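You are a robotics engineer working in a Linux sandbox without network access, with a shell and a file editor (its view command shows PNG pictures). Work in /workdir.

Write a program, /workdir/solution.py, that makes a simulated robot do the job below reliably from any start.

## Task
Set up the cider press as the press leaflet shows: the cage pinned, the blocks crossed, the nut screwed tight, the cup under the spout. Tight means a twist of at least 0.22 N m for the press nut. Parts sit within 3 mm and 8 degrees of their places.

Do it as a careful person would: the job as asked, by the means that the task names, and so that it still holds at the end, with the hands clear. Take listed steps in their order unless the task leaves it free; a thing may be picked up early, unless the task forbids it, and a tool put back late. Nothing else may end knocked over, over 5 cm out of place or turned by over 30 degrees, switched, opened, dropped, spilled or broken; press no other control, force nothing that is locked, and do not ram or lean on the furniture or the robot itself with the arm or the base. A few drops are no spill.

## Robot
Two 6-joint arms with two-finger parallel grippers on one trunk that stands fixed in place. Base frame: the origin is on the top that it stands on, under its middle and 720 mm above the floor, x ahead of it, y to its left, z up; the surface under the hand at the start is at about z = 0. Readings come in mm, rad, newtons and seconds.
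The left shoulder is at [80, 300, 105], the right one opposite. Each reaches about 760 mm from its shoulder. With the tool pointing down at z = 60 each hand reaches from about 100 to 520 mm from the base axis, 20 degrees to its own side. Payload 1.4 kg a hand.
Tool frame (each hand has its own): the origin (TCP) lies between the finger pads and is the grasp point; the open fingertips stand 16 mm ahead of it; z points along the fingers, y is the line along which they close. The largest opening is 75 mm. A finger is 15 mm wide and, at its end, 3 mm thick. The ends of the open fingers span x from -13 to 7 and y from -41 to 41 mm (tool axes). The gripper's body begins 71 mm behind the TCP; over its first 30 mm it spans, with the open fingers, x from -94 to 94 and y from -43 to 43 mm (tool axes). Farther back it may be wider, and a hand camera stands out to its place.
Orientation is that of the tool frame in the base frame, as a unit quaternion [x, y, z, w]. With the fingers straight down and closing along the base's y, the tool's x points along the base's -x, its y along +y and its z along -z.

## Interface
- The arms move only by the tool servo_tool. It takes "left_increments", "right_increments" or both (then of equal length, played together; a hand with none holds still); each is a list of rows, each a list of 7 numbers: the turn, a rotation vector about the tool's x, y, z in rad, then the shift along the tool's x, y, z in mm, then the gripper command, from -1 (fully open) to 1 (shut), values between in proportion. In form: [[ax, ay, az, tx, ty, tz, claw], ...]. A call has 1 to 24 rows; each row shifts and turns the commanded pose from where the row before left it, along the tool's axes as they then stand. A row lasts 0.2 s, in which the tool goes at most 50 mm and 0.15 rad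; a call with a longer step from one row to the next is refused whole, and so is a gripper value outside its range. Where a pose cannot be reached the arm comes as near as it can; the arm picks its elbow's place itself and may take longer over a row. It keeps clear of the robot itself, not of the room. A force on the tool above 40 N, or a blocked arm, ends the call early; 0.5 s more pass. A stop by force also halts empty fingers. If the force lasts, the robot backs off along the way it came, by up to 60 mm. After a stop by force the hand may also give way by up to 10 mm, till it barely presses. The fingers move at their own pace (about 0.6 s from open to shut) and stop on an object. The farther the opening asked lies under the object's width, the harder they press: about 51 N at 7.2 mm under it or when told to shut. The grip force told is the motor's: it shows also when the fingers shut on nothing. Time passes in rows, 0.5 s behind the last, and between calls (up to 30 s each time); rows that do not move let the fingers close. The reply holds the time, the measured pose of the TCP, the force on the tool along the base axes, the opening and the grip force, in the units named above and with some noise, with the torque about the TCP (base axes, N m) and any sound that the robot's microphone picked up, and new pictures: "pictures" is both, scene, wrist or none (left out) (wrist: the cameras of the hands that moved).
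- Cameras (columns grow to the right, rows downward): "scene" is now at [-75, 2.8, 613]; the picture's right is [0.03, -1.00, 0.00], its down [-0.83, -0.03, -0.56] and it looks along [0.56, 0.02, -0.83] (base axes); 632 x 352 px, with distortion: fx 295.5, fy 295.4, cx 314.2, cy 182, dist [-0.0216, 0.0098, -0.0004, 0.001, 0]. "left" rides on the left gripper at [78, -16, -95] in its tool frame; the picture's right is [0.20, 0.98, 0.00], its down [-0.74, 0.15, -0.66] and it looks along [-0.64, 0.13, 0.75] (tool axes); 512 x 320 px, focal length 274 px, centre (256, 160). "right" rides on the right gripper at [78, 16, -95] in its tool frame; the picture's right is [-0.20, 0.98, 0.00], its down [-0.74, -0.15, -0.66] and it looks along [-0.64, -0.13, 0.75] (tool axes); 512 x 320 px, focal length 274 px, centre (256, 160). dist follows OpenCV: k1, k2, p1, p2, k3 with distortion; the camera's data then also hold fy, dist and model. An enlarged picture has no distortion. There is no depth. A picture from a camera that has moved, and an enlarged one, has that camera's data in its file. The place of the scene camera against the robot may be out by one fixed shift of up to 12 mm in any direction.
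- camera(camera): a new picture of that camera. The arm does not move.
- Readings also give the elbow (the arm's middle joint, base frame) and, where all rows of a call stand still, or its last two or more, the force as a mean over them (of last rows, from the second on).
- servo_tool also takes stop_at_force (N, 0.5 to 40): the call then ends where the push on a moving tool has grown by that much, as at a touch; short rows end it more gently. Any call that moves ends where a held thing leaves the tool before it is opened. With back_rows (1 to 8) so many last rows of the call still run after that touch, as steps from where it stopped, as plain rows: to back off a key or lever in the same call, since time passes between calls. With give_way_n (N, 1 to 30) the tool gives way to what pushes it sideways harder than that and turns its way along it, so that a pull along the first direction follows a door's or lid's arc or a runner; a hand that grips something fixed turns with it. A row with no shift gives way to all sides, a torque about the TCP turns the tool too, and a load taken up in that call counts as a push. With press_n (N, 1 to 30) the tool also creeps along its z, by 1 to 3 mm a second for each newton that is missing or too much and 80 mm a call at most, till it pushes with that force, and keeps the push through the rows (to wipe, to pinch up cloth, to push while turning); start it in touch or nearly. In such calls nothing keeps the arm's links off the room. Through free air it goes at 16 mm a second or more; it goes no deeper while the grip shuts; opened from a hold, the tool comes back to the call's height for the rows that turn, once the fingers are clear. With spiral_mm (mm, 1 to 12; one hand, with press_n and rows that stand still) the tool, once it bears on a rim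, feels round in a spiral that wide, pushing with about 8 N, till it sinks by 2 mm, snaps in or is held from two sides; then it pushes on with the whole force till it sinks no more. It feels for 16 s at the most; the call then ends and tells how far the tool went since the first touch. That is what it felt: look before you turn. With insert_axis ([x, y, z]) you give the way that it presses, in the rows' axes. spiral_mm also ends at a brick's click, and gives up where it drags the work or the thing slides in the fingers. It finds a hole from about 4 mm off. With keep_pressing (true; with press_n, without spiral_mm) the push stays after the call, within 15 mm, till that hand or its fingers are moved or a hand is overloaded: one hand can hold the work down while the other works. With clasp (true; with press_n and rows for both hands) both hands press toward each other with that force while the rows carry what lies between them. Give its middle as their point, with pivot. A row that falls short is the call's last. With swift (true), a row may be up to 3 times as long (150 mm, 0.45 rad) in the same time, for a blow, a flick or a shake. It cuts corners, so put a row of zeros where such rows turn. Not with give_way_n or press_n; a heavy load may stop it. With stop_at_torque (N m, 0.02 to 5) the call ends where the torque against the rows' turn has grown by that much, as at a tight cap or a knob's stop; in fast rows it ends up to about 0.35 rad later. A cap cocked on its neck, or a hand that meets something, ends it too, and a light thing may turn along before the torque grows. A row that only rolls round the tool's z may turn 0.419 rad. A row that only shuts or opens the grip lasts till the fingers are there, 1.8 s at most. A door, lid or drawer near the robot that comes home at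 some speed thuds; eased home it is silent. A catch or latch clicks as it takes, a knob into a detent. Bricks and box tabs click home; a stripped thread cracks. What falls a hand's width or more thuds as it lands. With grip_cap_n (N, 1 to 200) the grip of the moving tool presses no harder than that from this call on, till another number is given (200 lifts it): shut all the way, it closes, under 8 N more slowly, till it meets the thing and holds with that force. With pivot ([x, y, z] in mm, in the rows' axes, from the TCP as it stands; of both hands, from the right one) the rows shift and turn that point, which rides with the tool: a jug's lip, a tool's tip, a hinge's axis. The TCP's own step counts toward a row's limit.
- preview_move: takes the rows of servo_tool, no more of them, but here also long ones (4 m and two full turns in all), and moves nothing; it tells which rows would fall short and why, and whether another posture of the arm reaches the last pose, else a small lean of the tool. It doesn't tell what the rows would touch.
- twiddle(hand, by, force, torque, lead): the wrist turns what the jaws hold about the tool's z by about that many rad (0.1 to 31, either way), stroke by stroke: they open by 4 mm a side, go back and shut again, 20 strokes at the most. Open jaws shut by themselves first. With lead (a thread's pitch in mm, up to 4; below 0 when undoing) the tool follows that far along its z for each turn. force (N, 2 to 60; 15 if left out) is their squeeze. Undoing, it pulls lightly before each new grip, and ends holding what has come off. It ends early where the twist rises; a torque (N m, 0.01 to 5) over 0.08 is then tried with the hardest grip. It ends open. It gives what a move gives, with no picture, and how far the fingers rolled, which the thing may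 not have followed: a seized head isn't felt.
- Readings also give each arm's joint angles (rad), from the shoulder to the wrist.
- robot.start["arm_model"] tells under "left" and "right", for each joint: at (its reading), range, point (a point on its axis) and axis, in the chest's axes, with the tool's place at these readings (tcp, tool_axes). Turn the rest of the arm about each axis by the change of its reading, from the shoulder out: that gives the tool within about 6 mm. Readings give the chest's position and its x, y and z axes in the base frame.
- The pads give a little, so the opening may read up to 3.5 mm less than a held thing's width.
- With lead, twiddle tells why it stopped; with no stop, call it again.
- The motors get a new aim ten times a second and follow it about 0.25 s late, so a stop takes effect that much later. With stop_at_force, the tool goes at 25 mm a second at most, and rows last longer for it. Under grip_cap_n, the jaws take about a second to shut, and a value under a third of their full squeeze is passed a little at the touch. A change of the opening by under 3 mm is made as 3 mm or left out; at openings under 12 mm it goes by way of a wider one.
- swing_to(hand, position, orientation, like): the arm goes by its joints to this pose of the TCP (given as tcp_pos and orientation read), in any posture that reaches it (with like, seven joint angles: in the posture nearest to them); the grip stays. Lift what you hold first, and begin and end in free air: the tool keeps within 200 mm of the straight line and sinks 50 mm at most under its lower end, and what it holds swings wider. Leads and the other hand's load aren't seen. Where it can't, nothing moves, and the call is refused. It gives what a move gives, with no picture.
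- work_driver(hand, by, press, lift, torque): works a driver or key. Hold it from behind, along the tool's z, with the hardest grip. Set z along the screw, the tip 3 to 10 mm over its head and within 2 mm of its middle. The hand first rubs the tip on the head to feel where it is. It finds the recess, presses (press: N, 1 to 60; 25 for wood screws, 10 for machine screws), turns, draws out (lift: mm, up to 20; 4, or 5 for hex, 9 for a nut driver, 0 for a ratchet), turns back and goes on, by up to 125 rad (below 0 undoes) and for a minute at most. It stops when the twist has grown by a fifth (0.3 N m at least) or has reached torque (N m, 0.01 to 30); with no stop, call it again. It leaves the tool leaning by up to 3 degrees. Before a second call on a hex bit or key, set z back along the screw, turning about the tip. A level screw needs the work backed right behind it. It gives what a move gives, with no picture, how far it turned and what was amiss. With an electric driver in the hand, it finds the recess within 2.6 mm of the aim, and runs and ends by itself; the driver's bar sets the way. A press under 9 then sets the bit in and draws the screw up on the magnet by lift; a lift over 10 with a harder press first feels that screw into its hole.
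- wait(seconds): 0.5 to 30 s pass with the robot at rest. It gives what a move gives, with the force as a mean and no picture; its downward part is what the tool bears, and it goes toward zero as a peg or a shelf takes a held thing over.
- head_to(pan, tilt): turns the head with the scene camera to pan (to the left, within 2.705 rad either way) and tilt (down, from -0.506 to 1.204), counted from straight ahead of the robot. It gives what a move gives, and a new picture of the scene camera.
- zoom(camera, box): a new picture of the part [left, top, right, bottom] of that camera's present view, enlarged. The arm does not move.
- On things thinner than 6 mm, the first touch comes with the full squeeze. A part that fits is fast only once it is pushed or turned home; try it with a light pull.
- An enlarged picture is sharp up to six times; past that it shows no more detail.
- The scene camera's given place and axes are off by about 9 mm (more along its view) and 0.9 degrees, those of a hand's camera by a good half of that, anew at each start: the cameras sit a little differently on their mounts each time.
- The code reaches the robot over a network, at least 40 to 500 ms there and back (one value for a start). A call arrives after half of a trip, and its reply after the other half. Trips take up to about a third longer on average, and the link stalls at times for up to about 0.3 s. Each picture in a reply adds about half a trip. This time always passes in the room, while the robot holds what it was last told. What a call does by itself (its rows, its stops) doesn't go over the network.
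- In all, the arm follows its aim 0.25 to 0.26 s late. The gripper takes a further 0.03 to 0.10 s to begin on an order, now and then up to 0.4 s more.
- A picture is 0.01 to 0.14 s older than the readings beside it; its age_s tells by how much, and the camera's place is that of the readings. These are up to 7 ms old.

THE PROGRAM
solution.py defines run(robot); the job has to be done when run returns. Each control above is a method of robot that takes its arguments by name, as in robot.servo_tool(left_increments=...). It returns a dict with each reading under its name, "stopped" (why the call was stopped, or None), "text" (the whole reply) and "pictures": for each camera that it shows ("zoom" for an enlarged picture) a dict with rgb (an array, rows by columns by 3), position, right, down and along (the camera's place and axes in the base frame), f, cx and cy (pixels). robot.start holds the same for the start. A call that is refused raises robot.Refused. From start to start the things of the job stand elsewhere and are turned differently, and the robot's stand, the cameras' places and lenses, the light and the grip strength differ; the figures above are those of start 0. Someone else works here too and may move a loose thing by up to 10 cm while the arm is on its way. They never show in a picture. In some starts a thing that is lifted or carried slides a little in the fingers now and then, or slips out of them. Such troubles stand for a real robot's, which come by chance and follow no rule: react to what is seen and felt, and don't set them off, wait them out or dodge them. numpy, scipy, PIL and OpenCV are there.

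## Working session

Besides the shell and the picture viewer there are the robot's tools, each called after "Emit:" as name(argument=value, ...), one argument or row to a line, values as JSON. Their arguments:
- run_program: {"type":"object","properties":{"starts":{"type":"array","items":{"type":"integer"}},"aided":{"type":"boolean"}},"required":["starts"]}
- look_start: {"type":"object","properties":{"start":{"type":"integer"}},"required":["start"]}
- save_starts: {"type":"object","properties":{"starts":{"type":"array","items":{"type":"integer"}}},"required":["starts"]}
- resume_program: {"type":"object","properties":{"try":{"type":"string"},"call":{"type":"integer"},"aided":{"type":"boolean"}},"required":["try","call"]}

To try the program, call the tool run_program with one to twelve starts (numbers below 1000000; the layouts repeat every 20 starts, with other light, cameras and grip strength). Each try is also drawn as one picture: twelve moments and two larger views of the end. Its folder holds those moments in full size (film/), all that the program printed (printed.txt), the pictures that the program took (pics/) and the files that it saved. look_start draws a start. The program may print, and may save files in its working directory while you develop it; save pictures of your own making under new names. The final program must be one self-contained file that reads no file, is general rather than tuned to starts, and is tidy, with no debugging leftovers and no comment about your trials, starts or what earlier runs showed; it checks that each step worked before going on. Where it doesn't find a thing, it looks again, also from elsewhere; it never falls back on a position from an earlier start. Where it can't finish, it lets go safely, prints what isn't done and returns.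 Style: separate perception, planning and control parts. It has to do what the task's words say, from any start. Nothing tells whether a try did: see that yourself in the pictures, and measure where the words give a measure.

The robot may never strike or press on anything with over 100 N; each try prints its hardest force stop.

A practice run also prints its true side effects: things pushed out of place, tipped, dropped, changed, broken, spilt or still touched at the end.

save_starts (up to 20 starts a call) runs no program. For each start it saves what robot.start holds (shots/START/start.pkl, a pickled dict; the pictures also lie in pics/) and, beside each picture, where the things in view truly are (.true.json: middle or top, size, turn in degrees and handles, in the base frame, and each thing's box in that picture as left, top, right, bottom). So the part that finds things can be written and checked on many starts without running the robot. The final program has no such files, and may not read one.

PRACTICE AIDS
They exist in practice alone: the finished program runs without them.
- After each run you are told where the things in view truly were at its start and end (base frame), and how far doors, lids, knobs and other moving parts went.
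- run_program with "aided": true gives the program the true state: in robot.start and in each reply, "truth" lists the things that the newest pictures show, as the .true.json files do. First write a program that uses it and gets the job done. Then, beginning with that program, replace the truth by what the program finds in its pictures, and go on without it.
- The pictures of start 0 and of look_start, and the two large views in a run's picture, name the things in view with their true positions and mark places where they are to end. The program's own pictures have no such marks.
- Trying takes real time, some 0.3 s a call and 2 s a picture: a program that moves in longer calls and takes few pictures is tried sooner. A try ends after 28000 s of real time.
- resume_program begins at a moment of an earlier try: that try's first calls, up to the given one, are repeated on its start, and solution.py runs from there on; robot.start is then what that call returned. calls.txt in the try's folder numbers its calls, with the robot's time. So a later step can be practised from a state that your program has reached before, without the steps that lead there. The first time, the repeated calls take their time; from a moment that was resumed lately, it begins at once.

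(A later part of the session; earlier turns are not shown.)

```bash
cd /workdir && cat src/g_plan.py
```

```text
# ======================================================================================
# Planning: grips, places and routes
# ======================================================================================

PARK = np.array([0.0, -0.55, 1.65, 0.65, np.pi / 2, 0.0])
PICK_ROOM, RELEASE_ROOM = 16, 6  # how much wider than the thing the fingers open
USUAL_ROOM, SCANT_ROOM = -1.0, -3.0  # the least free room, less the solids' slack
HUB, STIR_RADIUS, FINGERTIP = 31, 32.0, np.array([1.3, 0.0, TIP])


class Trouble(Exception):
    """A step did not go as planned."""


def room_solids():
    """The table top and the shelves beside it."""
    s = Shape()
    s.brick((-300, 900), (-900, 900), (-200, 0), slack=-2.5)
    s.brick((-300, 900), (-900, -650), (0, 900))
    return Solids.joined([s.finish().solids, STAND])


ROOM = room_solids()


def turns(count):
    return [pose(R=rz(2 * np.pi * n / count)) for n in range(count)]


def spins(kind):
    """The turns after which a thing is the same for the hand."""
    return turns(kind.folds or 24)


def upright(T):
    return tilt(T) < 0.8


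class Grip:
    """A way to hold a thing: the tool's pose in the thing's frame, and the width between the pads."""

    def __init__(self, tool, width, cost=0.0):
        self.tool, self.width, self.cost = tool, width, cost

    def opening(self, room):
        return min(round(self.width + room), 75)


def holds(kind):
    """Where the pads may take a thing: (point, heading of the fingers' flat side, width, cost)."""
    if kind in HALVES:
        return [((70.26 * math.cos(a), 70.26 * math.sin(a), 85 - depth), a + side, 10, 0.7 * (a - np.pi / 2) ** 2 + 3 / depth)
                for a in np.radians(np.arange(10, 180, 20)) for side in (np.pi / 2, -np.pi / 2) for depth in (8, 11)]
    if kind is LID:
        return [((0, KNOB_Y, 21.5), heading(T), 15, 0) for T in turns(24)]
    if kind is BLOCK:
        return [((x, 0, z), 0, 22, (x / 45) ** 2 + z / 30) for x in range(-36, 37, 6) for z in (13, 16.5)]
    if kind is PLATE:
        return [((x, 0, 6.5), 0, 48, (x / 30) ** 2) for x in (0, 10, -10, 20, -20, 30, -30, 38, -38)]
    if kind is NUT:
        return ([((0, 0, 15), yaw, HUB, yaw ** 2) for yaw in (0, 0.25, -0.25, 0.5)]
                + [((x, 0, 16), 0, 9.6, 1.0) for x in (31, -31)])
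    height, width = {PIN: (62, 17), WASHER: (5.5, 35), CUP: (27, 56)}[kind]
    return [((0, 0, height), 0, width, 0)]


@functools.lru_cache(None)
def grips(kind, steep=False):
    """The grips on a kind of thing. The steep ones serve to stand up what has fallen over."""
    found, most = [], 66 if steep else 48
    for ((x, y, z), yaw, width, cost), lean in itertools.product(holds(kind), np.radians(np.arange(-most, most + 1, 6))):
        under_pad = 5.7 * abs(math.sin(lean)) + 4 * math.cos(lean)
        tool = tool_pose([x, y, max(z, under_pad + 1.2)], yaw, lean) @ pose(-PAD)
        if gripper_solids("left", width + 1).at(tool).gap_to(kind.shape.solids, 2) > -1.6:
            found.append(Grip(tool, width, cost + (lean - 0.1) ** 2))
    return found


def swung(q, angle):
    """The posture with the whole arm swung up about the shoulder."""
    return np.maximum(q - [0, angle, 0, 0, 0, 0], np.minimum(JOINT_LOW + 0.6, q))


def raised(hand, q, height):
    """The posture with the pads straight above where they are. Higher up, the tool has to lean outward for that."""
    frames = link_frames(hand, q)
    pads, across = frames[-1] @ pose(PAD), frames[0][:3, 1]
    for lean, room in ((0, 0.15), (height / 800, 0.1), (height / 400, 0.03)):
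        higher = inverse(hand, pose(pads[:3, 3] + height * UP, rot(-across * lean) @ pads[:3, :3]) @ pose(-PAD))
        if joint_room(higher) > min(room, joint_room(q) - 0.02):
            return higher
    return swung(q, height / 350)


def near_pose(T, grip):
    """From here the open hand goes straight to a grip on a thing at this pose."""
    tool, away = T @ grip.tool, 1.2 * UP + T[:3, 2]
    return shifted(tool, 24 * unit(away - (away @ tool[:3, 1]) * tool[:3, 1]))


def posture_cost(q):
    room = joint_room(q)
    if room < 0.01 or abs(q[4] - np.pi / 2) > 1.1:
        return np.inf
    return (12 * max(0.25 - room, 0) ** 2 + 350 * max(0.11 - room, 0) ** 2
            + 0.15 * (q[4] - np.pi / 2) ** 2 + 0.03 * q[5] ** 2 + 0.6 * max(1.1 - q[2], 0) + 4 * max(q[0] - 1.4, 0))


def own_room(hand, q, front):
    """The free room between an arm's links and the solids that ride with its tool."""
    frames = link_frames(hand, q)
    links, front = [link.at(F) for link, F in zip(LINKS[:3], frames)], front.at(frames[-1])
    return min(front.gap_to(link, 20) + spare for link, spare in zip(links, (1, 10, -2)))


def pointing(hand, point, turn, lean):
    """The tool's pose with the shut fingers' tip at a point, leaning away from the shoulder but for a turn."""
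    return tool_pose(point, math.atan2(point[1] - 300 * SIDE[hand], point[0] - 60) + turn, lean) @ pose(-FINGERTIP)


def stirring(nut, R, angle):
    """The tool's pose with the shut fingers' tip on the circle of the nut's wings, just under them."""
    return pose(nut[:3, 3] + rz(angle) @ [STIR_RADIUS, 0, 10] - R @ FINGERTIP, R)


class Site:
    """Where a thing is taken up or put down.

    goal: gives its pose there, by the latest estimate; spins: the turns of that pose that do as well;
    way: the shifts by which it comes or goes, the farthest first; room: how much wider than it the fingers open;
    landmarks: the things that the goal goes by; ahead: solids that will be in the way by the time it is used.
    """

    def __init__(self, planner, thing, goal, way, room, turned=None, landmarks=(), ahead=()):
        self.thing, self.goal, self.way, self.room, self.landmarks = thing, goal, way, room, landmarks
        self.spins, self.planner = turned or spins(thing.kind), planner
        self.poses = [goal() @ spin for spin in self.spins]
        self.obstacles = {hand: Solids.joined([planner.obstacles(hand, [thing]), *ahead]) for hand in SIDE}
        self.reach, self.best = functools.lru_cache(None)(self.reach), functools.lru_cache(None)(self.best)

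    def reach(self, hand, grip):
        """The poses that the arm reaches with this grip, as (cost, index), the cheapest first."""
        found = []
        for index, T in enumerate(self.poses):
            tool, cost = T @ grip.tool, 0.0
            if tool[2, 2] < -0.38:
                for spot in (shifted(tool, self.way[0]), shifted(tool, 24 * UP), tool):
                    cost = max(cost, self.planner.effort(hand, spot)) if cost < np.inf else cost
                found.append((cost + self.planner.reluctance(hand, tool) if cost < np.inf else cost, index))
        return sorted(f for f in found if f[0] < np.inf)

    def bound(self, hand, grip):
        return min(self.reach(hand, grip), default=[np.inf])[0]

    def clearance(self, hand, grip, T):
        tool, near, own = T @ grip.tool, near_pose(T, grip), self.thing.shape.solids.at(T)
        wide, least = grip.opening(self.room), 8.0
        checks = [(tool, wide, 0)] + [(shifted(tool, shift), round(grip.width), 0) for shift in self.way]
        for spot, gap, wanted in checks + [(near, wide, 2)]:
            q = inverse(hand, spot)
            least = min(least, -9 if q is None else self.planner.clearance(hand, q, gap, self.obstacles[hand], most=14) - wanted)
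            if least < -4:
                return least
        if least > 1.5 and self.planner.hover_pose(hand, near, wide, self.obstacles[hand]) is near:
            least = 1.5
        return min(least, *(gripper_solids(hand, wide).at(spot).gap_to(own, 8) + 1.5 for spot in (tool, near)))

    def opening(self, hand, grip, T):
        """How far the fingers can open here to let go."""
        for room in (PICK_ROOM, 11):
            fingers = gripper_solids(hand, grip.opening(room))
            if all(fingers.at(spot).gap_to(self.obstacles[hand], 4) > 2 for spot in (T @ grip.tool, near_pose(T, grip))):
                return grip.opening(room)
        return grip.opening(RELEASE_ROOM)

    def hidden(self, hand, grip, T):
        """The share of the thing that the arm hides from the head on the way here."""
        T = shifted(T, self.way[min(1, len(self.way) - 1)])
        arm = [arm_solids(hand, inverse(hand, T @ grip.tool)), gripper_solids(hand, round(grip.width)).at(T @ grip.tool)]
        return Solids.joined(arm).hide(apply(T, self.thing.shape.skin[::4]), self.planner.world.head).mean()

    def best(self, hand, grip, least=None):
        """The cost and the index of the pose with which this grip does best here, with at least so much room."""
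        best, least = (np.inf, None), least or self.planner.least_room
        for cost, index in self.reach(hand, grip):
            if cost >= best[0]:
                break
            room = self.clearance(hand, grip, self.poses[index])
            cost += 0.06 * max(5 - room, 0) ** 2 if room > least else np.inf
            if cost < best[0] and self.landmarks and self.thing.kind in (PLATE, WASHER, NUT, CUP):
                cost += 2 * max(self.hidden(hand, grip, self.poses[index]) - 0.5, 0)
            best = min(best, (cost, index), key=lambda b: b[0])
        return best


def cheapest(sites, choices, limit=np.inf, count=1):
    """The few (cost, hand, grip) that do best at all these sites."""
    bounds = []
    for hand, grip in choices:
        bound = grip.cost
        for site in sites:
            bound += site.bound(hand, grip) if bound < limit else 0
        bounds.append((bound, hand, grip))
    found = []
    for bound, hand, grip in sorted(bounds, key=lambda b: b[0]):
        if bound >= (found[-1][0] if len(found) == count else limit):
            break
        cost = grip.cost
        for site in sites:
            cost += site.best(hand, grip)[0] if cost < limit else 0
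        if cost < limit:
            found = sorted(found + [(cost, hand, grip)], key=lambda f: f[0])[:count]
    return found


class Transfer:
    """One hand takes a thing from a site; `spot` is where it puts it down to take it anew, if it has to."""

    def __init__(self, cost, hand, grip, pick, spot=None):
        self.cost, self.hand, self.grip, self.thing, self.spot = cost, hand, grip, pick.thing, spot
        self.spin, self.way = pick.spins[pick.best(hand, grip)[1]], pick.way


class Planner:
    REGRIP_COST = 1.6

    def __init__(self, world):
        self.world, self.shunned, self.least_room = world, [], USUAL_ROOM

    def effort(self, hand, tool):
        """The cost of the posture for a tool pose. The joints' ends go by what the arm reads."""
        q = inverse(hand, tool)
        return np.inf if q is None else posture_cost(q - self.world.joint_error(hand, q))

    def reluctance(self, hand, tool):
        """The extra cost of a tool pose like those at which something has gone wrong."""
        twists = [twist_between(T, tool) for other, T in self.shunned if other == hand and norm((T - tool)[:3, 3]) < 35]
        return sum(2.0 for twist in twists if norm(twist[3:]) < 0.25)

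    def parked(self, hand):
        return abs(self.world.joints(hand) - PARK).max() < 0.12

    def obstacles(self, hand, apart=(), parked=True):
        """What an arm has to keep clear of. The other arm counts as parked, or else as it stands."""
        world, other = self.world, next(h for h in SIDE if h != hand)
        parts = [ROOM] + ([arm_solids(other, PARK)] if parked else [world.robot_solids([other])])
        for thing in world.things:
            if thing not in apart and not thing.hand:
                solids = world.solids(thing)
                solids.slack = solids.slack - 2.5 * (thing.kind in BOARDS)
                parts.append(solids)
        return Solids.joined(parts)

    def clearance(self, hand, q, gap, obstacles, load=None, most=30.0):
        """The free room round an arm and its load, which is given in tool axes. The arm keeps clear of its own links by
        its readings, so room toward them goes by those, and counts fivefold."""
        frames = link_frames(hand, q)
        front = Solids.joined([gripper_solids(hand, gap), load]) if load else gripper_solids(hand, gap)
        links = Solids.joined([link.at(F) for link, F in zip(LINKS[1:], frames[1:])])
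        own = own_room(hand, q - self.world.joint_error(hand, q), front)
        return min(front.at(frames[-1]).gap_to(obstacles, most), links.gap_to(obstacles, most), max(own, 5 * own - 24))

    def passable(self, hand, tools, gap, obstacles, least=2.0):
        return all(self.effort(hand, T) < 1.5 and self.clearance(hand, inverse(hand, T), gap, obstacles, most=8) > least
                   for T in tools)

    def hover_pose(self, hand, near, gap, obstacles):
        """A little way back from a near pose, where the hand's camera has a good view; that pose if there is no room."""
        q = inverse(hand, near)
        for T in () if q is None else (near @ pose([0, 0, -42]), forward(hand, raised(hand, q, 38)), near @ pose([0, 0, -20])):
            if joint_room(inverse(hand, T)) > 0.04 and self.clearance(hand, inverse(hand, T), gap, obstacles, most=7) > 6:
                return T
        return near

    # ---- bringing things from place to place

    def lift(self, kind, T):
        """The shifts by which a thing leaves a place on the table or in a holder, the farthest first."""
        return [55 * T[:3, 2], 36 * T[:3, 2], 15 * T[:3, 2]] if kind is PIN and upright(T) else [30 * UP]

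    def pick_site(self, thing, way=None, ahead=()):
        T = self.world.pose(thing)
        return Site(self, thing, lambda: T, self.lift(thing.kind, T) if way is None else way, PICK_ROOM, ahead=ahead)

    def spot_site(self, thing, spot, room=PICK_ROOM, ahead=()):
        return Site(self, thing, lambda: spot, self.lift(thing.kind, spot), room, ahead=ahead)

    def spots(self, thing):
        """Free and level places where a thing may be put down: a few for each heading. A pin needs a holder."""
        world, shape = self.world, thing.shape
        others = Solids.joined([STAND] + [world.solids(t) for t in world.things if t is not thing and t.kind not in BOARDS])
        if thing.kind is PIN:
            holders = [world.pose(board) @ pose([*at, BOARD_TOP]) for board in world.of_kind(CAGE_BOARD) for at in PIN_HOLDERS]
            yield from (T for T in holders if shape.solids.at(T).gap_to(others) > 5)
            return
        grid = np.array([[x, y, 0.0] for x in range(150, 500, 25) for y in range(-450, 451, 25)])
        foot = shape.skin[shape.skin[:, 2] < 5][::3]
        regions = ([290, 40, 0], 3), ([250, -330, 0], 5), (world.centre(thing) * [1, 1, 0], 6)
        for turn in turns(12)[:12 // (thing.kind.folds or 12)]:
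            taken = []
            for middle, count in regions if len(world.of_kind(*BOARDS)) == 2 else regions[:1]:
                for point in grid[np.argsort(np.linalg.norm(grid - middle, axis=1))[:200]]:
                    if len(taken) < count and all(norm(point - other) > 60 for other in taken):
                        T = shifted(turn, point - apply(turn, shape.centre * [1, 1, 0]))
                        if shape.solids.at(shifted(T, 5 * UP)).gap_to(others, 16) > 15:
                            heights = np.array([world.ground(apply(T, foot) + 10 * spin[:3, 0]) for spin in turns(4)])
                            if np.ptp(heights) < 2.5:
                                taken.append(point)
                                yield shifted(T, heights.mean() * UP)

    def choices(self, thing):
        return [(hand, grip) for hand in SIDE for grip in grips(thing.kind, not upright(self.world.pose(thing)))]

    def taking(self, pick, limit=np.inf):
        """The best way just to take a thing; None if there is none."""
        return next((Transfer(*found, pick) for found in cheapest([pick], self.choices(pick.thing), limit)), None)

    def transfer(self, pick, place, ahead=()):
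        """The best way to bring a thing to a site, with a stop on the table if need be; None if there is none.
        If solids are ahead, it always stops, where they will leave it within reach."""
        thing, choices = pick.thing, self.choices(pick.thing)
        best = None if ahead else next((Transfer(*found, pick) for found in cheapest([place, pick], choices)), None)
        if best and (thing.kind is PIN or best.cost < self.REGRIP_COST + 1):
            return best
        firsts, seconds = ([found for hand in SIDE for found in cheapest([site], [c for c in choices if c[0] == hand], count=14)]
                           for site in (pick, place))
        for spot in self.spots(thing) if firsts and seconds else ():
            limit = (best.cost if best else np.inf) - self.REGRIP_COST
            site = self.spot_site(thing, spot, ahead=ahead)
            for later, _, _ in cheapest([site, place], [f[1:] for f in seconds], limit - min(f[0] for f in firsts)):
                for cost, hand, grip in cheapest([site, pick], [f[1:] for f in firsts], limit - later):
                    best = Transfer(cost + later + self.REGRIP_COST, hand, grip, pick, spot)
        return best

    def aside(self, thing, grip, preferred=()):
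        """A site where a held thing can be put down; None if there is none."""
        sites = (self.spot_site(thing, spot, RELEASE_ROOM) for spot in itertools.chain(preferred, self.spots(thing)))
        return next((site for site in sites if site.best(thing.hand, grip)[0] < 4), None)

    def slides(self, thing):
        """The shifts along the table that bring a thing within easy reach, the handiest first."""
        world, T, shape = self.world, self.world.pose(thing), thing.shape
        centre, floor = world.centre(thing), np.quantile(world.ground(apply(T, shape.skin)), 0.7)
        others = Solids.joined([STAND] + [world.solids(t) for t in world.things if t is not thing and t.kind not in BOARDS])
        for shift in sorted((length * turn[:3, 0] for length in (60, 110) for turn in turns(12)),
                            key=lambda shift: norm((centre + shift)[:2] - [400, 20]) + 0.7 * norm(shift)):
            grounds = [world.ground(apply(T, shape.skin) + share * shift) for share in (0.6, 1)]
            path = [shape.solids.at(shifted(T, share * shift + 2 * UP)).gap_to(others) for share in (0.3, 0.6, 1)]
            if np.max(grounds) < floor + 4 and np.ptp(grounds[1]) < 2 and min(path) > 5:
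                end = self.spot_site(thing, pose([*(centre + shift)[:2], grounds[1].mean()], rz(heading(T))))
                if cheapest([end], self.choices(thing), 2.5):
                    yield shift

    def drag(self, thing):
        """For a thing with a hole that no grip reaches: the hand, its pose with a fingertip in that hole, and the shift
        that brings the thing within reach; None if there is none."""
        hole, shifts = apply(self.world.pose(thing), 2 * thing.shape.centre) - 3 * UP, list(self.slides(thing))
        obstacles = {hand: self.obstacles(hand, [thing]) for hand in SIDE}
        tools = [(hand, pointing(hand, hole, turn, lean)) for lean in (0.4, 0.55, 0.25, 0.7, -0.3, -0.5, -0.65)
                 for turn in (0, 0.3, -0.3, 0.6, -0.6, 0.9, -0.9, 1.2, -1.2) for hand in SIDE]
        for least in (6, 2, self.least_room):
            fitting = [(hand, T) for hand, T in tools if self.passable(hand, [T, shifted(T, 20 * UP)], 0, obstacles[hand], least)]
            for shift, (hand, T) in itertools.product(shifts, sorted(fitting, key=lambda f: self.reluctance(*f))):
                if self.passable(hand, [shifted(T, s) for s in (shift / 2, shift, shift + 20 * UP)], 0, obstacles[hand], least):
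                    return hand, T, shift

    # ---- turning the nut

    def stir(self, nut):
        """The hand and the tool's orientation with which a fingertip can go round the nut."""
        T, found = self.world.pose(nut), []
        for hand, turn, lean in itertools.product(SIDE, (0, 0.3, -0.3, 0.6, -0.6), (0.45, 0.55, 0.7)):
            R = pointing(hand, T[:3, 3], turn, lean)[:3, :3]
            tools = [shifted(stirring(T, R, a), z * UP) for a in np.arange(8) * np.pi / 4 for z in (0, 30)]
            found.append((max(self.effort(hand, tool) for tool in tools) + 3 * lean + 0.3 * turn ** 2, hand, R, tools))
        for _, hand, R, tools in sorted(found, key=lambda f: f[0]):
            if self.passable(hand, tools, 0, self.obstacles(hand, [nut])):
                return hand, R
        raise Trouble("no finger can go round the nut")

    def stroke(self, nut):
        """How to take the nut by its hub so as to turn it farthest clockwise, and how far that is."""
        pick, step, found = self.pick_site(nut, [24 * UP]), 0.15, []
        for hand, grip in self.choices(nut):
            for cost, index in pick.reach(hand, grip) if grip.width == HUB else ():
                tools = (pick.poses[index] @ pose(R=rz(-step * n)) @ grip.tool for n in range(1, 23))
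                easy = itertools.takewhile(lambda T: max(self.effort(hand, shifted(T, z * UP)) for z in (0, 28)) < 0.8, tools)
                found.append((cost + grip.cost + 0.8 * self.parked(hand), hand, grip, index, list(easy)))
        best = (np.inf, None, 0.0)
        for cost, hand, grip, index, tools in sorted(found, key=lambda f: f[0] - 2 * step * len(f[4])):
            if cost - 2 * step * len(tools) < best[0] and pick.clearance(hand, grip, pick.poses[index]) > 1:
                free = list(itertools.takewhile(lambda T: self.passable(
                    hand, [T, shifted(T, 28 * UP)], grip.opening(PICK_ROOM), pick.obstacles[hand]), tools))
                if len(free) > 1 and cost - 2 * step * len(free) < best[0]:
                    best = (cost - 2 * step * len(free), (hand, grip, pick.spins[index]), step * len(free))
        if best[1] is None:
            raise Trouble("no grip can turn the nut")
        return (*best[1], best[2])

    # ---- moving through free air

    def route(self, hand, goal, load=None):
        """The postures by which an arm gets to a goal posture, each with its share of the wanted room."""
        world = self.world
        start, obstacles = world.joints(hand), self.obstacles(hand, parked=False)
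        solids = load and load.shape.solids.at(world.filter.value[load])
        wanted, gap = 16 + 2 * min(world.doubt(hand), 15), round(world.gap[hand])

        @functools.lru_cache(None)
        def room(q):
            return self.clearance(hand, np.array(q), gap, obstacles, solids, wanted)

        least, best = min(room(tuple(start)), room(tuple(goal)), 6) - 2, (np.inf, None)
        vias = [[(height, raised(hand, q, height)) for height in (0, 30, 60, 100, 150, 220)]
                + [(40 + 400 * angle, swung(q, angle)) for angle in (0.2, 0.4, 0.7, 1.2)] for q in (start, goal)]
        for (a, first), (b, second) in sorted(itertools.product(*vias), key=lambda pair: pair[0][0] + pair[1][0]):
            corners, cost, chain = [start, first, second, goal], 0.06 * (a + b), []
            for A, B in zip(corners, corners[1:]):
                steps = math.ceil(norm((B - A) * [500, 500, 400, 250, 200, 110]) / 18 - 0.01)
                chain += [tuple(A + (B - A) * (n + 1) / steps) for n in range(steps)]
            for q in chain[2::4] + chain[::4] + chain[1::2]:
                if cost < best[0]:
                    cost += 14 * (1 - room(q) / wanted) ** 2 + 60 * (room(q) < least) if room(q) > min(least, 0) else np.inf
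            best = min(best, (cost, chain), key=lambda c: c[0])
        if best[1] is None:
            raise Trouble("there is no free route")
        return [(np.array(q), room(q) / wanted) for q in best[1]]

    def view(self, hand, point, distance=330.0):
        """A posture with room to spare from which the hand's camera sees a point; None if there is none."""
        obstacles, mount = self.obstacles(hand), self.world.filter.value[hand, "mount"]
        outward = math.atan2(point[1] - 300 * SIDE[hand], point[0] - 60)
        others = [self.world.solids(t) for t in self.world.things if norm(self.world.centre(t) - point) > 60]
        blockers, found = Solids.joined(others + [STAND]), []
        for turn, lean, far in itertools.product((0, 0.5, -0.5, 1, -1, 1.6, -1.6), (0.15, 0.4, 0.65, -0.15), (1, 0.8, 1.25)):
            T = tool_pose([0, 0, 0], outward + turn, lean)
            T = shifted(T, point - apply(T @ mount, np.array([0, 0.2, 1]) * distance * far))
            if self.effort(hand, T) < 2 and not blockers.hide(np.array([point]), apply(T, mount[:3, 3]))[0]:
                found.append((self.effort(hand, T) + 0.2 * abs(turn) + lean ** 2 + abs(far - 1), tuple(inverse(hand, T))))
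        wanted = 20 + 2 * min(self.world.doubt(hand), 15)
        postures = (np.array(q) for _, q in sorted(found))
        return next((q for q in postures if self.clearance(hand, q, 75, obstacles, most=60) > wanted), None)


# ======================================================================================
# Planning: the leaflet's steps
# ======================================================================================

PIN_FOOT, LID_FOOT, LID_TOP, PLATE_TOP, NUT_SEAT = 84.4, 108.4, 119.55, 175.55, 185.7
THREAD_START, PITCH = 196.0, 1.75
CUP_OUT, BLOCK_OUT = 140.5, 32.0
STACKED = (LID, BLOCK, PLATE, WASHER)
GUIDED = (PIN, PLATE, WASHER, NUT)  # the eyes or the spindle keep these from shifting


class Step:
    """One part's place in the frame of the press, and the shifts (in the part's frame) by which it gets there."""

    def __init__(self, name, kind, at, yaw, way):
        self.name, self.kind, self.place, self.way = name, kind, pose(at, rz(yaw)), np.array(way, float)
        self.spins = turns(24) if kind is NUT else spins(kind)
        self.tries, self.passed = 0, False

    def lies_on(self, other):
        return self.kind in STACKED and other.kind in STACKED and self.place[2, 3] > other.place[2, 3]

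    def misfit(self, T, goal):
        """How far a part at this pose is from its goal: sideways, upward and in angle."""
        spin = self.nearest_spin(T, goal)
        points = [self.kind.shape.centre] + [(x, 0, 56) for x in (EYE_X, -EYE_X) if self.kind in HALVES]
        shifts = apply(T, points) - apply(goal @ spin, points)
        angle = norm(rotvec((inv(goal @ spin) @ T)[:3, :3])) if len(self.spins) < 3 else tilt(inv(goal) @ T)
        return np.linalg.norm(shifts[:, :2], axis=1).max(), shifts[0, 2], angle

    def nearest_spin(self, T, goal):
        return max(self.spins, key=lambda spin: np.trace(inv(goal @ spin) @ T))


def leaflet_steps():
    half_way, pin_way = [(0, 12, 78), (0, 12, 25), (0, 12, 4), (0, 0, 2.5)], [(0, 0, 64), (0, 0, 43), (0, 0, 20)]
    lid_way, block_way = [(0, 17, 61), (0, 0.3, 34), (0, 0.8, 16), (0, 0.7, 5)], [(0, 14, 45), (0, 0, 27), (0, 0, 4)]
    return [Step("the low-eyed cage half", LOW_HALF, (0, 0, FLOOR), 0, half_way),
            Step("the high-eyed cage half", HIGH_HALF, (0, 0, FLOOR), np.pi, half_way),
            Step("the far locking pin", PIN, (EYE_X, 0, PIN_FOOT), 0, pin_way),
            Step("the locking pin by the spout", PIN, (-EYE_X, 0, PIN_FOOT), 0, pin_way),
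            Step("the far lid", LID, (0, 0, LID_FOOT), -np.pi / 2, lid_way),
            Step("the near lid", LID, (0, 0, LID_FOOT), np.pi / 2, lid_way),
            Step("the left lower block", BLOCK, (0, BLOCK_OUT, LID_TOP), 0, block_way),
            Step("the right lower block", BLOCK, (0, -BLOCK_OUT, LID_TOP), np.pi, block_way),
            Step("the far upper block", BLOCK, (BLOCK_OUT, 0, LID_TOP + 22), -np.pi / 2, block_way),
            Step("the near upper block", BLOCK, (-BLOCK_OUT, 0, LID_TOP + 22), np.pi / 2, block_way),
            Step("the thrust plate", PLATE, (0, 0, LID_TOP + 44), 0, [(0, 0, 64), (0, 0, 49), (0, 0, 28), (0, 0, 5)]),
            Step("the washer", WASHER, (0, 0, PLATE_TOP), 0, [(0, 0, 52), (0, 0, 37), (0, 0, 18), (0, 0, 4)]),
            Step("the press nut", NUT, (0, 0, THREAD_START + 0.7), 0, [(0, 0, 30), (0, 0, 15.5), (0, 0, 6)]),
            Step("the cup", CUP, (-CUP_OUT, 0, 0), 0, [(-28, 0, 70), (-28, 0, 3), (0, 0, 3)])]
```

```bash
cd /workdir && cat src/f_watch.py src/e_world.py
```

```text
# ======================================================================================
# Perception: taking pictures, following known things and finding missing ones
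# ======================================================================================

TABLE = ((60, -580), (660, 580))
SPOTS = np.array([[x, y, 15.0] for x in range(100, 600, 40) for y in range(-540, 541, 40)])
MODEL_ERROR = {LEAFLET: 3.0, CAGE_BOARD: 1.2, BLOCK_BOARD: 2.5, CUP: 0.4}
GOOD_MATCH, SURE_FIND, LIKELY_FIND = 0.42, 0.64, 0.48


class Watcher:
    def __init__(self, robot, world):
        self.robot, self.world = robot, world
        self.scene = robot.start["pictures"]["scene"]
        self.unseen, self.fallen = SPOTS, set()

    # ---- pictures

    def aim_head(self):
        self.scene = self.robot.head_to(pan=0.0, tilt=1.0)["pictures"]["scene"]

    def zoom(self, middle, half_width):
        height, width = self.scene["rgb"].shape[:2]
        half = np.array([1, height / width]) * min(half_width, width / 2)
        middle = np.clip(middle, half, [width, height] - half)
        return self.robot.zoom(camera="scene", box=[float(v) for v in (*(middle - half), *(middle + half))])["pictures"]["zoom"]

    def scene_picture(self, point, radius):
        """An enlarged view of a ball round a point."""
        view = Picture(self.scene, "scene")
        middle, depth = view.project(self.world.eye(view), point)
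        return Picture(self.zoom(middle, max(1.8 * radius * view.f / depth, view.width / 12)), "scene")

    def table_picture(self):
        height, width = self.scene["rgb"].shape[:2]
        middle, f = np.array([width, height]) / 2, self.scene["f"]
        spots = [(u * wide, v) for v, wide in ((-0.3, 0.85), (0.13, 1)) for u in (-0.68, 0.68, 0)]
        return merged_picture([self.zoom(middle, width / 2)] + [self.zoom(middle + f * np.array(s), 0.44 * f) for s in spots])

    def hand_picture(self, hand):
        picture = Picture(self.robot.camera(camera=hand)["pictures"][hand], hand)
        self.world.take_picture(picture)
        return picture

    def robot_blockers(self, picture):
        world, own = self.world, picture.camera
        if own == "scene":
            return [(world.robot_solids(), 2 + max(world.doubt(hand) for hand in SIDE) / 2)]
        return [(fingers_shape(world.gap[own]).solids.at(world.tool(own)), 1.5),
                (world.robot_solids([hand for hand in SIDE if hand != own]), 6)]

    # ---- following known things

    def calibrate(self, picture):
        """The fingers in a hand's own picture tell how the camera sits on the hand."""
        world, hand = self.world, picture.camera
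        eye, tool = world.eye(picture), world.tool(hand)
        terms = [((hand, "mount"), -adjoint(inv(tool) @ eye))]
        fit = Fit(fingers_shape(world.gap[hand]), tool, picture, eye, world.filter.spread(terms) + variances(0.3, 0.002))
        if fit.match > GOOD_MATCH:
            world.measure(terms, fit, picture, 0.3)

    def observe(self, picture, focus=(), most=5):
        """Corrects the estimate by a picture. Returns the things that it clearly shows; marks those that it lacks."""
        world, robot = self.world, self.robot_blockers(picture)
        eye, size = world.eye(picture), {}
        for thing in (thing for thing in world.things if not thing.lost):
            pixels, depth = picture.project(eye, apply(world.pose(thing), thing.shape.skin[::5]))
            inside = pixels[picture.holds(pixels) & (depth > 20)]
            if len(inside) > 2 and thing.kind is not LEAFLET:
                size[thing] = np.ptp(inside, axis=0).sum() / (4 if thing.kind in BOARDS else 1)
        others = sorted((thing for thing in size if thing not in focus and size[thing] > 45), key=lambda t: -size[t])
        chosen = others[:max(most - len(focus), 2)] + [thing for thing in focus if thing in size]
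        self.register(picture, [thing for thing in size if not thing.hand], robot)
        return [thing for thing in sorted(chosen, key=lambda t: (t in focus and not t.fitted, -size[t]))
                if self.follow(thing, picture, robot + self.neighbours(thing, size), thing in focus)]

    def neighbours(self, thing, things):
        return [(Solids.joined([self.world.solids(t) for t in things if t is not thing and not t.lost] + [STAND]), -0.3)]

    def register(self, picture, things, blockers):
        """Where the eye's place is still in doubt, all things in view are first matched as one."""
        world, eye = self.world, self.world.eye(picture)
        if not things:
            return
        anchor = min(things, key=lambda thing: norm(world.centre(thing) - apply(eye, [0, 0, 200])))
        T, terms = world.pose(anchor), world.seen_terms(anchor, picture)
        cov = world.filter.spread(terms)
        if np.trace(about(-anchor.shape.centre, cov)[:3, :3]) > 7 ** 2:
            group = Group([(thing.shape, inv(T) @ world.pose(thing)) for thing in things])
            fit = Fit(group, T, picture, eye, cov, blockers)
            if fit.match > 0.25:
                world.measure(terms, fit, picture, 1.5)

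    def follow(self, thing, picture, blockers, closely):
        """Fits one thing; one that is watched closely is also sought a little way off. Tells whether it shows."""
        world = self.world
        if thing.kind in PARTS:
            world.loosen(thing, 0.15)
        T, eye, terms = world.pose(thing), world.eye(picture), world.seen_terms(thing, picture)
        cov = world.filter.spread(terms) + world.slack(thing, 0.5)
        fit = Fit(thing.shape, T, picture, eye, cov, blockers)
        samples = fit.samples
        if len(samples) < 16:
            return False
        share = len(samples) / samples.in_view * samples.framed
        for wider in ((3, 0.12), (8, 0.3)) if thing.hand else ((4, None),):
            if closely and thing.kind in PARTS and share > 0.2 and fit.match < 0.62:
                again = Fit(thing.shape, T, picture, eye, cov + world.slack(thing, *wider), blockers)
                if again.match > max(fit.match + 0.1 + 0.05 * thing.fitted, 0.5):
                    thing.seated = False
                    world.loosen(thing, *wider)
                    fit = again
        if thing.kind.colour and not (thing.hand or thing.fitted or thing.kind.colour(*fit.samples.tint(picture))):
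            fit.match *= 0.65
        thing.share = share
        if share > 0.3 and fit.match < 0.25:
            thing.misses += 1
            if thing.kind in PARTS and not (thing.hand or thing.turns):
                thing.lost |= share > 0.4 and (fit.match < 0.15 or not thing.fitted)
        if fit.match < GOOD_MATCH - 0.08 * (thing.kind not in PARTS) or (not closely and len(samples) < 30 and share < 0.6):
            return False
        world.measure(terms, fit, picture, MODEL_ERROR.get(thing.kind, 0.25))
        thing.misses = 0
        return True

    def look(self, hand, focus=()):
        return self.observe(self.hand_picture(hand), focus)

    def zoom_on(self, point, radius, focus=()):
        return self.observe(self.scene_picture(point, radius), focus)

    def sees(self, hand, thing):
        """Tells whether a hand's camera shows a thing where it is believed to be, or else the head's."""
        return thing in self.look(hand, [thing]) or thing in self.zoom_on(self.world.centre(thing), thing.shape.radius + 25, [thing])

    def inspect(self, hand, thing, landmarks=()):
        """Looks at a thing from two sides, with a hand and with the head. Tells whether either shows it."""
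        focus = [*landmarks, thing]
        return thing in self.look(hand, focus) + self.zoom_on(self.world.centre(thing), thing.shape.radius + 25, focus)

    def find_turn(self, thing, pictures):
        """Finds how a thing with two folds has been turned about its axis. A picture counts by how much of it it shows."""
        world, T, cov = self.world, self.world.pose(thing), variances([1.5, 1.5, 2], [0.02, 0.02, 0.12])
        fits, votes = [], []
        for picture in pictures:
            blockers = self.robot_blockers(picture) + self.neighbours(thing, world.things)
            fits.append([Fit(thing.shape, T @ pose(R=rz(a)), picture, world.eye(picture), cov, blockers, shifts=False)
                         for a in np.arange(16) * np.pi / 16])
            scores, shares = np.array([(fit.score, fit.seen * fit.samples.framed) for fit in fits[-1]]).T
            votes.append((scores - np.average(scores, weights=shares + 1e-6)) * shares)
        angle = np.sum(votes, axis=0).argmax()
        best = fits[np.argmax(votes, axis=0)[angle]][angle]
        if best.match > GOOD_MATCH and best.seen * best.samples.framed > 0.3:
            world.turn_frame(thing, pose(R=rz(heading(inv(T) @ best.pose))))
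            world.loosen(thing, 0.2, [0, 0, 0.06])

    # ---- finding missing things

    def missing(self):
        return [kind for kind in KINDS if len(self.world.of_kind(kind)) < kind.count]

    def survey(self):
        """Checks all known things in a picture of the whole table and searches it for the others."""
        world, picture = self.world, self.table_picture()
        world.things = [thing for thing in world.things if thing.fitted or not thing.lost]
        for thing in world.things:
            thing.lost, thing.share = False, 0.0
        shown = self.observe(picture, world.things)
        gone = [thing for thing in world.of_kind(*PARTS) if thing.lost or (thing.share > 0.4 and not thing.fitted)]
        gone += [press for press in world.of_kind(PRESS) if press.misses > 2]
        gone = [thing for thing in gone if not (thing in shown or thing.hand)]
        self.fallen |= {thing.kind for thing in gone if thing.fitted}
        world.things = [thing for thing in world.things if thing not in gone]
        self.unseen = SPOTS
        self.search(picture, TABLE)

    def search_fall(self, point):
        """Looks round a place over which something has fallen; by the press it may lie on top of other things."""
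        by_press = any(norm((self.world.pose(press)[:3, 3] - point)[:2]) < 170 for press in self.world.of_kind(PRESS))
        self.search(self.scene_picture(point * [1, 1, 0] + 50 * UP, 140), (point[:2] - 150, point[:2] + 150),
                    (0, 50, 110, 155) if by_press else (0,))

    def search(self, picture, box, floors=(0,)):
        world, eye, robot = self.world, self.world.eye(picture), self.robot_blockers(picture)
        finder = Finder(picture, eye, box, robot + [(world.solids(thing), -0.3) for thing in world.things
                                                    if thing.kind not in BOARDS], floors)
        found = []
        for kinds, least, tilted in ((KINDS[:-2], SURE_FIND, False), (KINDS, LIKELY_FIND, True)):
            for kind in kinds:
                while kind in self.missing() and (thing := self.find(finder, kind, least, tilted)):
                    found.append(thing)
        for thing in sorted(found, key=lambda t: t.kind in PARTS):
            if len(floors) == 1 or all(norm((world.centre(thing) - world.pose(p)[:3, 3])[:2]) > 110 for p in world.of_kind(PRESS)):
                world.rest(thing)
        spots = self.unseen
        covered = ~picture.holds(picture.project(eye, spots)[0], 25) | ((spots[:, :2] < box[0]) | (spots[:, :2] > box[1])).any(1)
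        for solids, margin in finder.blockers:
            covered |= solids.hide(spots, eye[:3, 3], margin + 10)
        taken = Solids.joined([STAND] + [world.solids(thing) for thing in world.of_kind(PRESS, LEAFLET)]).top_under(spots) > 0
        self.unseen = spots[covered & ~taken]

    def find(self, finder, kind, least, tilted):
        world, picture = self.world, finder.picture
        known = [world.centre(thing) for thing in world.of_kind(kind)]
        fit = finder.best(kind, known, tilted or kind in self.fallen, kind in self.fallen)
        if fit.evidence < least:
            return None
        if kind in HALVES and all(half in self.missing() for half in HALVES):
            kind = max(HALVES, key=lambda half: finder.mark(half, fit.pose))
        thing = world.add(kind, world.eye(picture) @ inv(finder.eye) @ fit.pose)
        fit.drive = fit.drive - fit.information @ fit.twist
        world.measure(world.seen_terms(thing, picture), fit, picture, MODEL_ERROR.get(kind, 0.25))
        if kind not in BOARDS:
            finder.explain(kind.shape.solids.at(fit.pose))
        return thing


# ======================================================================================
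# Perception: one estimate of the cameras, the arms' errors and the things
# ======================================================================================

class Filter:
    """A Kalman filter over named poses and vectors. A pose's error is a twist in its own axes.
    A linear function of the errors is a list of terms (name, matrix)."""

    def __init__(self):
        self.value, self.slot, self.cov = {}, {}, np.zeros((0, 0))

    def add(self, key, value, cov):
        if key not in self.slot:
            self.slot[key] = slice(len(self.cov), len(self.cov) + len(cov))
            self.cov = np.pad(self.cov, (0, len(cov)))
        self.value[key] = value
        self.fade(key, 0.0, cov)

    def fade(self, key, keep, cov):
        """Keeps a share of an error and adds an independent one."""
        slot = self.slot[key]
        self.cov[slot] *= keep
        self.cov[:, slot] *= keep
        self.cov[slot, slot] += cov

    def matrix(self, terms):
        H = np.zeros((len(terms[0][1]), len(self.cov)))
        for key, block in terms:
            H[:, self.slot[key]] += block
        return H

    def shake(self, terms, cov):
        """Adds one error that several values share; the terms tell what it does to each."""
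        G = self.matrix([(key, block.T) for key, block in terms])
        self.cov += G.T @ cov @ G

    def spread(self, terms):
        H = self.matrix(terms)
        return H @ self.cov @ H.T

    def redefine(self, key, value, terms):
        A = np.eye(len(self.cov))
        A[self.slot[key]] = self.matrix(terms)
        self.value[key], self.cov = value, A @ self.cov @ A.T

    def update(self, terms, information, drive):
        """Takes in a measurement of the terms; `drive` is its information times its value."""
        H = self.matrix(terms)
        shared = self.cov @ H.T
        gain = shared @ np.linalg.inv(np.eye(len(H)) + information @ H @ shared)
        step, cov = gain @ drive, self.cov - gain @ information @ shared.T
        self.cov = (cov + cov.T) / 2
        for key, value in self.value.items():
            change = step[self.slot[key]]
            self.value[key] = moved(value, change) if value.ndim == 2 else value + change


class Thing:
    def __init__(self, kind):
        self.kind, self.shape, self.hand = kind, kind.shape, None
        self.lost, self.fallen = False, False  # not where it was believed to be; slipped out of the fingers
        self.fitted, self.turns = kind is PRESS, 0.0  # a part of the press; how far it has been screwed on
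        self.seated = False  # its height and level are known from what it lies on
        self.share, self.misses = 0.0, 0  # how much of it the last picture could show; pictures in a row that lacked it


def read_pose(readings, hand):
    return pose(readings[hand + "_tcp_pos"], Rotation.from_quat(readings[hand + "_orientation"]).as_matrix())


def error_basis(q):
    """How offsets, gain errors and sag turn into errors of the joint angles."""
    sag = np.zeros((6, 3))
    sag[1, 0], sag[2, 1], sag[3, 2] = math.sin(q[1]), math.sin(q[1] + q[2]), math.sin(q[1] + q[2] + q[3])
    return np.hstack([np.eye(6), np.diag(q - [0, 0.4, 1.4, 1, np.pi / 2, 0]), sag])


class World:
    """Where everything truly is, as far as the readings and the pictures tell."""

    PLAY = variances(0.7, 0.0035)

    def __init__(self, start):
        self.filter, self.things, self.told_mount, self.told_shift = Filter(), [], {}, {hand: [] for hand in SIDE}
        self.read, self.q, self.gap, self.head = {}, {}, {}, np.array(start["pictures"]["scene"]["position"])
        self.filter.add("scene", np.eye(4), variances(11.0, 0.012))
        for hand in SIDE:
            turn = read_pose(start, hand)[:3, :3].T @ Picture(start["pictures"][hand], hand).told[:3, :3]
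            self.told_mount[hand] = pose(CAMERA_AT * [1, SIDE[hand], 1], turn)
            self.filter.add((hand, "mount"), self.told_mount[hand], variances([3.5, 3.5, 5], 0.007))
            self.filter.add((hand, "joints"), np.zeros(15), np.diag([0.025] * 6 + [0.012] * 9) ** 2)
            self.filter.add((hand, "play"), np.zeros(6), self.PLAY)
        self.take(start)

    def take(self, readings):
        for hand in SIDE:
            self.gap[hand] = readings[hand + "_finger_gap"]
            self.arm_at(hand, read_pose(readings, hand), np.delete(readings[hand + "_joint angles"], 2))

    def take_picture(self, picture):
        """A hand's picture tells where that arm has come to rest, but for a fixed shift against its readings."""
        hand = picture.camera
        T = picture.told @ inv(self.told_mount[hand])
        self.told_shift[hand].append((T - self.read[hand])[:3, 3])
        self.arm_at(hand, shifted(T, -np.median(self.told_shift[hand], axis=0)), self.q[hand])

    def arm_at(self, hand, T, q):
        way = twist_between(self.read.get(hand, T), T)
        way = norm(way[:3]) + 150 * norm(way[3:])
        keep = math.exp(-way / 150) * (0.97 if way > 1 else 1)
        self.filter.value[hand, "play"] *= keep
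        self.filter.fade((hand, "play"), keep, (1 - keep ** 2) * self.PLAY)
        exact = inverse(hand, T)
        self.read[hand], self.q[hand] = T, q if exact is None or abs(exact - q).max() > 0.1 else exact

    # ---- the arms

    def joint_error(self, hand, q):
        return error_basis(q) @ self.filter.value[hand, "joints"]

    def joints(self, hand):
        return self.q[hand] + self.joint_error(hand, self.q[hand])

    def tool(self, hand):
        return moved(forward(hand, self.joints(hand)), self.filter.value[hand, "play"])

    def joints_to_read(self, hand, q):
        return q - self.joint_error(hand, q - self.joint_error(hand, q))

    def pose_to_read(self, hand, T):
        """What the arm reads when its tool is truly at a pose."""
        q = inverse(hand, moved(T, -self.filter.value[hand, "play"]))
        return self.read[hand] @ inv(self.tool(hand)) @ T if q is None else forward(hand, self.joints_to_read(hand, q))

    def tool_terms(self, hand):
        frames = link_frames(hand, self.joints(hand))
        return [((hand, "joints"), joint_twists(hand, frames) @ error_basis(self.q[hand])),
                ((hand, "play"), adjoint(frames[-1]))]

    def doubt(self, hand):
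        """The standard error of the tool's place."""
        A = adjoint(inv(self.tool(hand)))[:3]
        return math.sqrt(np.linalg.eigvalsh(self.filter.spread([(key, A @ J) for key, J in self.tool_terms(hand)]))[2])

    def robot_solids(self, hands=SIDE):
        return Solids.joined([solids for hand in hands for solids in (
            arm_solids(hand, self.joints(hand)), gripper_solids(hand, round(self.gap[hand])).at(self.tool(hand)))])

    # ---- the cameras

    def eye(self, picture):
        if picture.camera == "scene":
            return picture.told @ self.filter.value["scene"]
        return self.tool(picture.camera) @ self.filter.value[picture.camera, "mount"]

    def eye_terms(self, picture):
        own = adjoint(self.eye(picture))
        if picture.camera == "scene":
            return [("scene", own)]
        return self.tool_terms(picture.camera) + [((picture.camera, "mount"), own)]

    # ---- the things

    def of_kind(self, *kinds):
        return [thing for thing in self.things if thing.kind in kinds]

    def pose(self, thing):
        T = self.filter.value[thing]
        return self.tool(thing.hand) @ T if thing.hand else T

    def centre(self, thing):
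        return apply(self.pose(thing), thing.shape.centre)

    def solids(self, thing):
        return thing.shape.solids.at(self.pose(thing))

    def seen_terms(self, thing, picture):
        """The twist of a thing against a picture's eye, in the thing's axes."""
        A = adjoint(inv(self.pose(thing)))
        carried = self.tool_terms(thing.hand) if thing.hand else []
        return ([(thing, np.eye(6))] + [(key, A @ J) for key, J in carried]
                + [(key, -A @ J) for key, J in self.eye_terms(picture)])

    def slack(self, thing, shift, turn=None):
        """A covariance for a thing's pose; a held thing turns about the pads. A round thing's spin is left as it is."""
        turn = shift / thing.shape.levers if turn is None else np.ones(3) * turn
        pivot = apply(inv(self.filter.value[thing]), PAD) if thing.hand else thing.shape.centre
        return about(pivot, variances(shift, turn * [1, 1, 1 if thing.kind.folds else 1e-3]))

    def loosen(self, thing, shift, turn=None):
        free = np.array([1, 1, 0.1, 0.1, 0.1, 1]) if thing.seated else np.ones(6)
        self.filter.fade(thing, 1.0, self.slack(thing, shift, turn) * np.outer(free, free))

    def jolt(self, shift, turn):
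        """The press may have slid on the table, with all that is fitted to it."""
        for press in self.of_kind(PRESS):
            terms = [(thing, adjoint(inv(self.pose(thing)) @ self.pose(press))) for thing in self.things if thing.fitted]
            self.filter.shake(terms, variances([shift, shift, 0], [0, 0, turn]))

    def add(self, kind, T):
        thing = Thing(kind)
        self.filter.add(thing, T, self.slack(thing, 30, 0.15))
        self.things.append(thing)
        return thing

    def turn_frame(self, thing, spin):
        """Names a thing's pose anew, after a known turn or one that leaves it the same."""
        self.filter.redefine(thing, self.filter.value[thing] @ spin, [(thing, adjoint(inv(spin)))])

    def attach(self, thing, hand, grip):
        """From now on the thing rides with the tool, which aimed at this pose on it; the fingers have centred it."""
        off = apply(inv(self.tool(hand)) @ self.pose(thing) @ grip, PAD) - PAD
        in_hand = pose(off * [1, 0, 1]) @ inv(grip)
        thing.hand, thing.fitted, thing.seated, A = hand, False, False, adjoint(inv(in_hand) @ pose(PAD))
        self.filter.add(thing, in_hand, A @ variances([1.3, 0.5, 1.3], [0.02, 0.03, 0.03]) @ A.T)

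    def detach(self, thing):
        T = self.pose(thing)
        terms = [(thing, np.eye(6))] + [(key, adjoint(inv(T)) @ J) for key, J in self.tool_terms(thing.hand)]
        thing.hand = None
        self.filter.redefine(thing, T, terms)
        self.loosen(thing, 0.7, 0.02)

    def measure(self, terms, fit, picture, floor=0.25):
        """Takes in a fit. The floor stands for the errors of the shape itself."""
        shape, eye = fit.shape, self.eye(picture)
        depth = norm(apply(fit.pose, shape.centre) - eye[:3, 3])
        error = sighting_cov(shape, fit.pose, eye, floor, floor * depth / shape.radius, 1.5 * floor / shape.levers)
        soften = np.linalg.inv(np.eye(6) + fit.information @ error)
        self.filter.update(terms, soften @ fit.information, soften @ fit.drive)

    def ground(self, points):
        boards = [self.solids(board) for board in self.of_kind(*BOARDS)]
        return Solids.joined(boards).top_under(points) if boards else np.zeros(len(points))

    def touch_down(self, thing, ground, error):
        """Takes in that a thing touches a ground, which is given as a function of points."""
        T = self.pose(thing)
        points = apply(T, thing.shape.skin)
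        gaps = points[:, 2] - ground(points)
        lowest = (adjoint(inv(pose(points[gaps.argmin()]))) @ adjoint(T))[2:3]
        self.filter.update([(thing, lowest)], np.array([[error ** -2]]), np.array([-gaps.min() * error ** -2]))

    def seat(self, thing, press, height):
        """Takes in that a thing lies level at a height over the foot of the press."""
        T, information = inv(self.pose(press)) @ self.pose(thing), np.diag(np.array([0.3, 0.004, 0.004]) ** -2)
        terms = [(thing, adjoint(pose(R=T[:3, :3]))[2:5]), (press, -adjoint(pose(-T[:3, 3]))[2:5])]
        self.filter.update(terms, information, information @ [height - T[2, 3], T[1, 2], -T[0, 2]])
        thing.seated = True

    def rest(self, thing):
        """Takes in that a thing rests on the table, on a board or in a pin holder."""
        self.touch_down(thing, lambda points: 6.0, 8.0)
        T = self.pose(thing)
        points = apply(T, thing.shape.skin[thing.shape.skin[:, 2] < 5])
        heights = np.array([self.ground(points + [x, y, 0]) for x, y in ((0, 0), (8, 0), (-8, 0), (0, 8), (0, -8))])
        if thing.kind not in PARTS:
            height, errors = 0.0, [0.3, 0.002, 0.002]
        elif thing.kind is PIN and tilt(T) < 0.3:
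            height, errors = BOARD_TOP, [1.0, 0.02, 0.02]
        elif np.ptp(heights) < 2 and tilt(T) < 0.14:
            height, errors = heights.mean(), [4.0, 0.012, 0.012]
        else:
            return self.touch_down(thing, lambda points: self.ground(points).clip(max=17), 5.0)
        information = np.diag(np.array(errors) ** -2.0)
        self.filter.update([(thing, adjoint(pose(R=T[:3, :3]))[2:5])], information,
                           information @ [height - T[2, 3], T[1, 2], -T[0, 2]])
```

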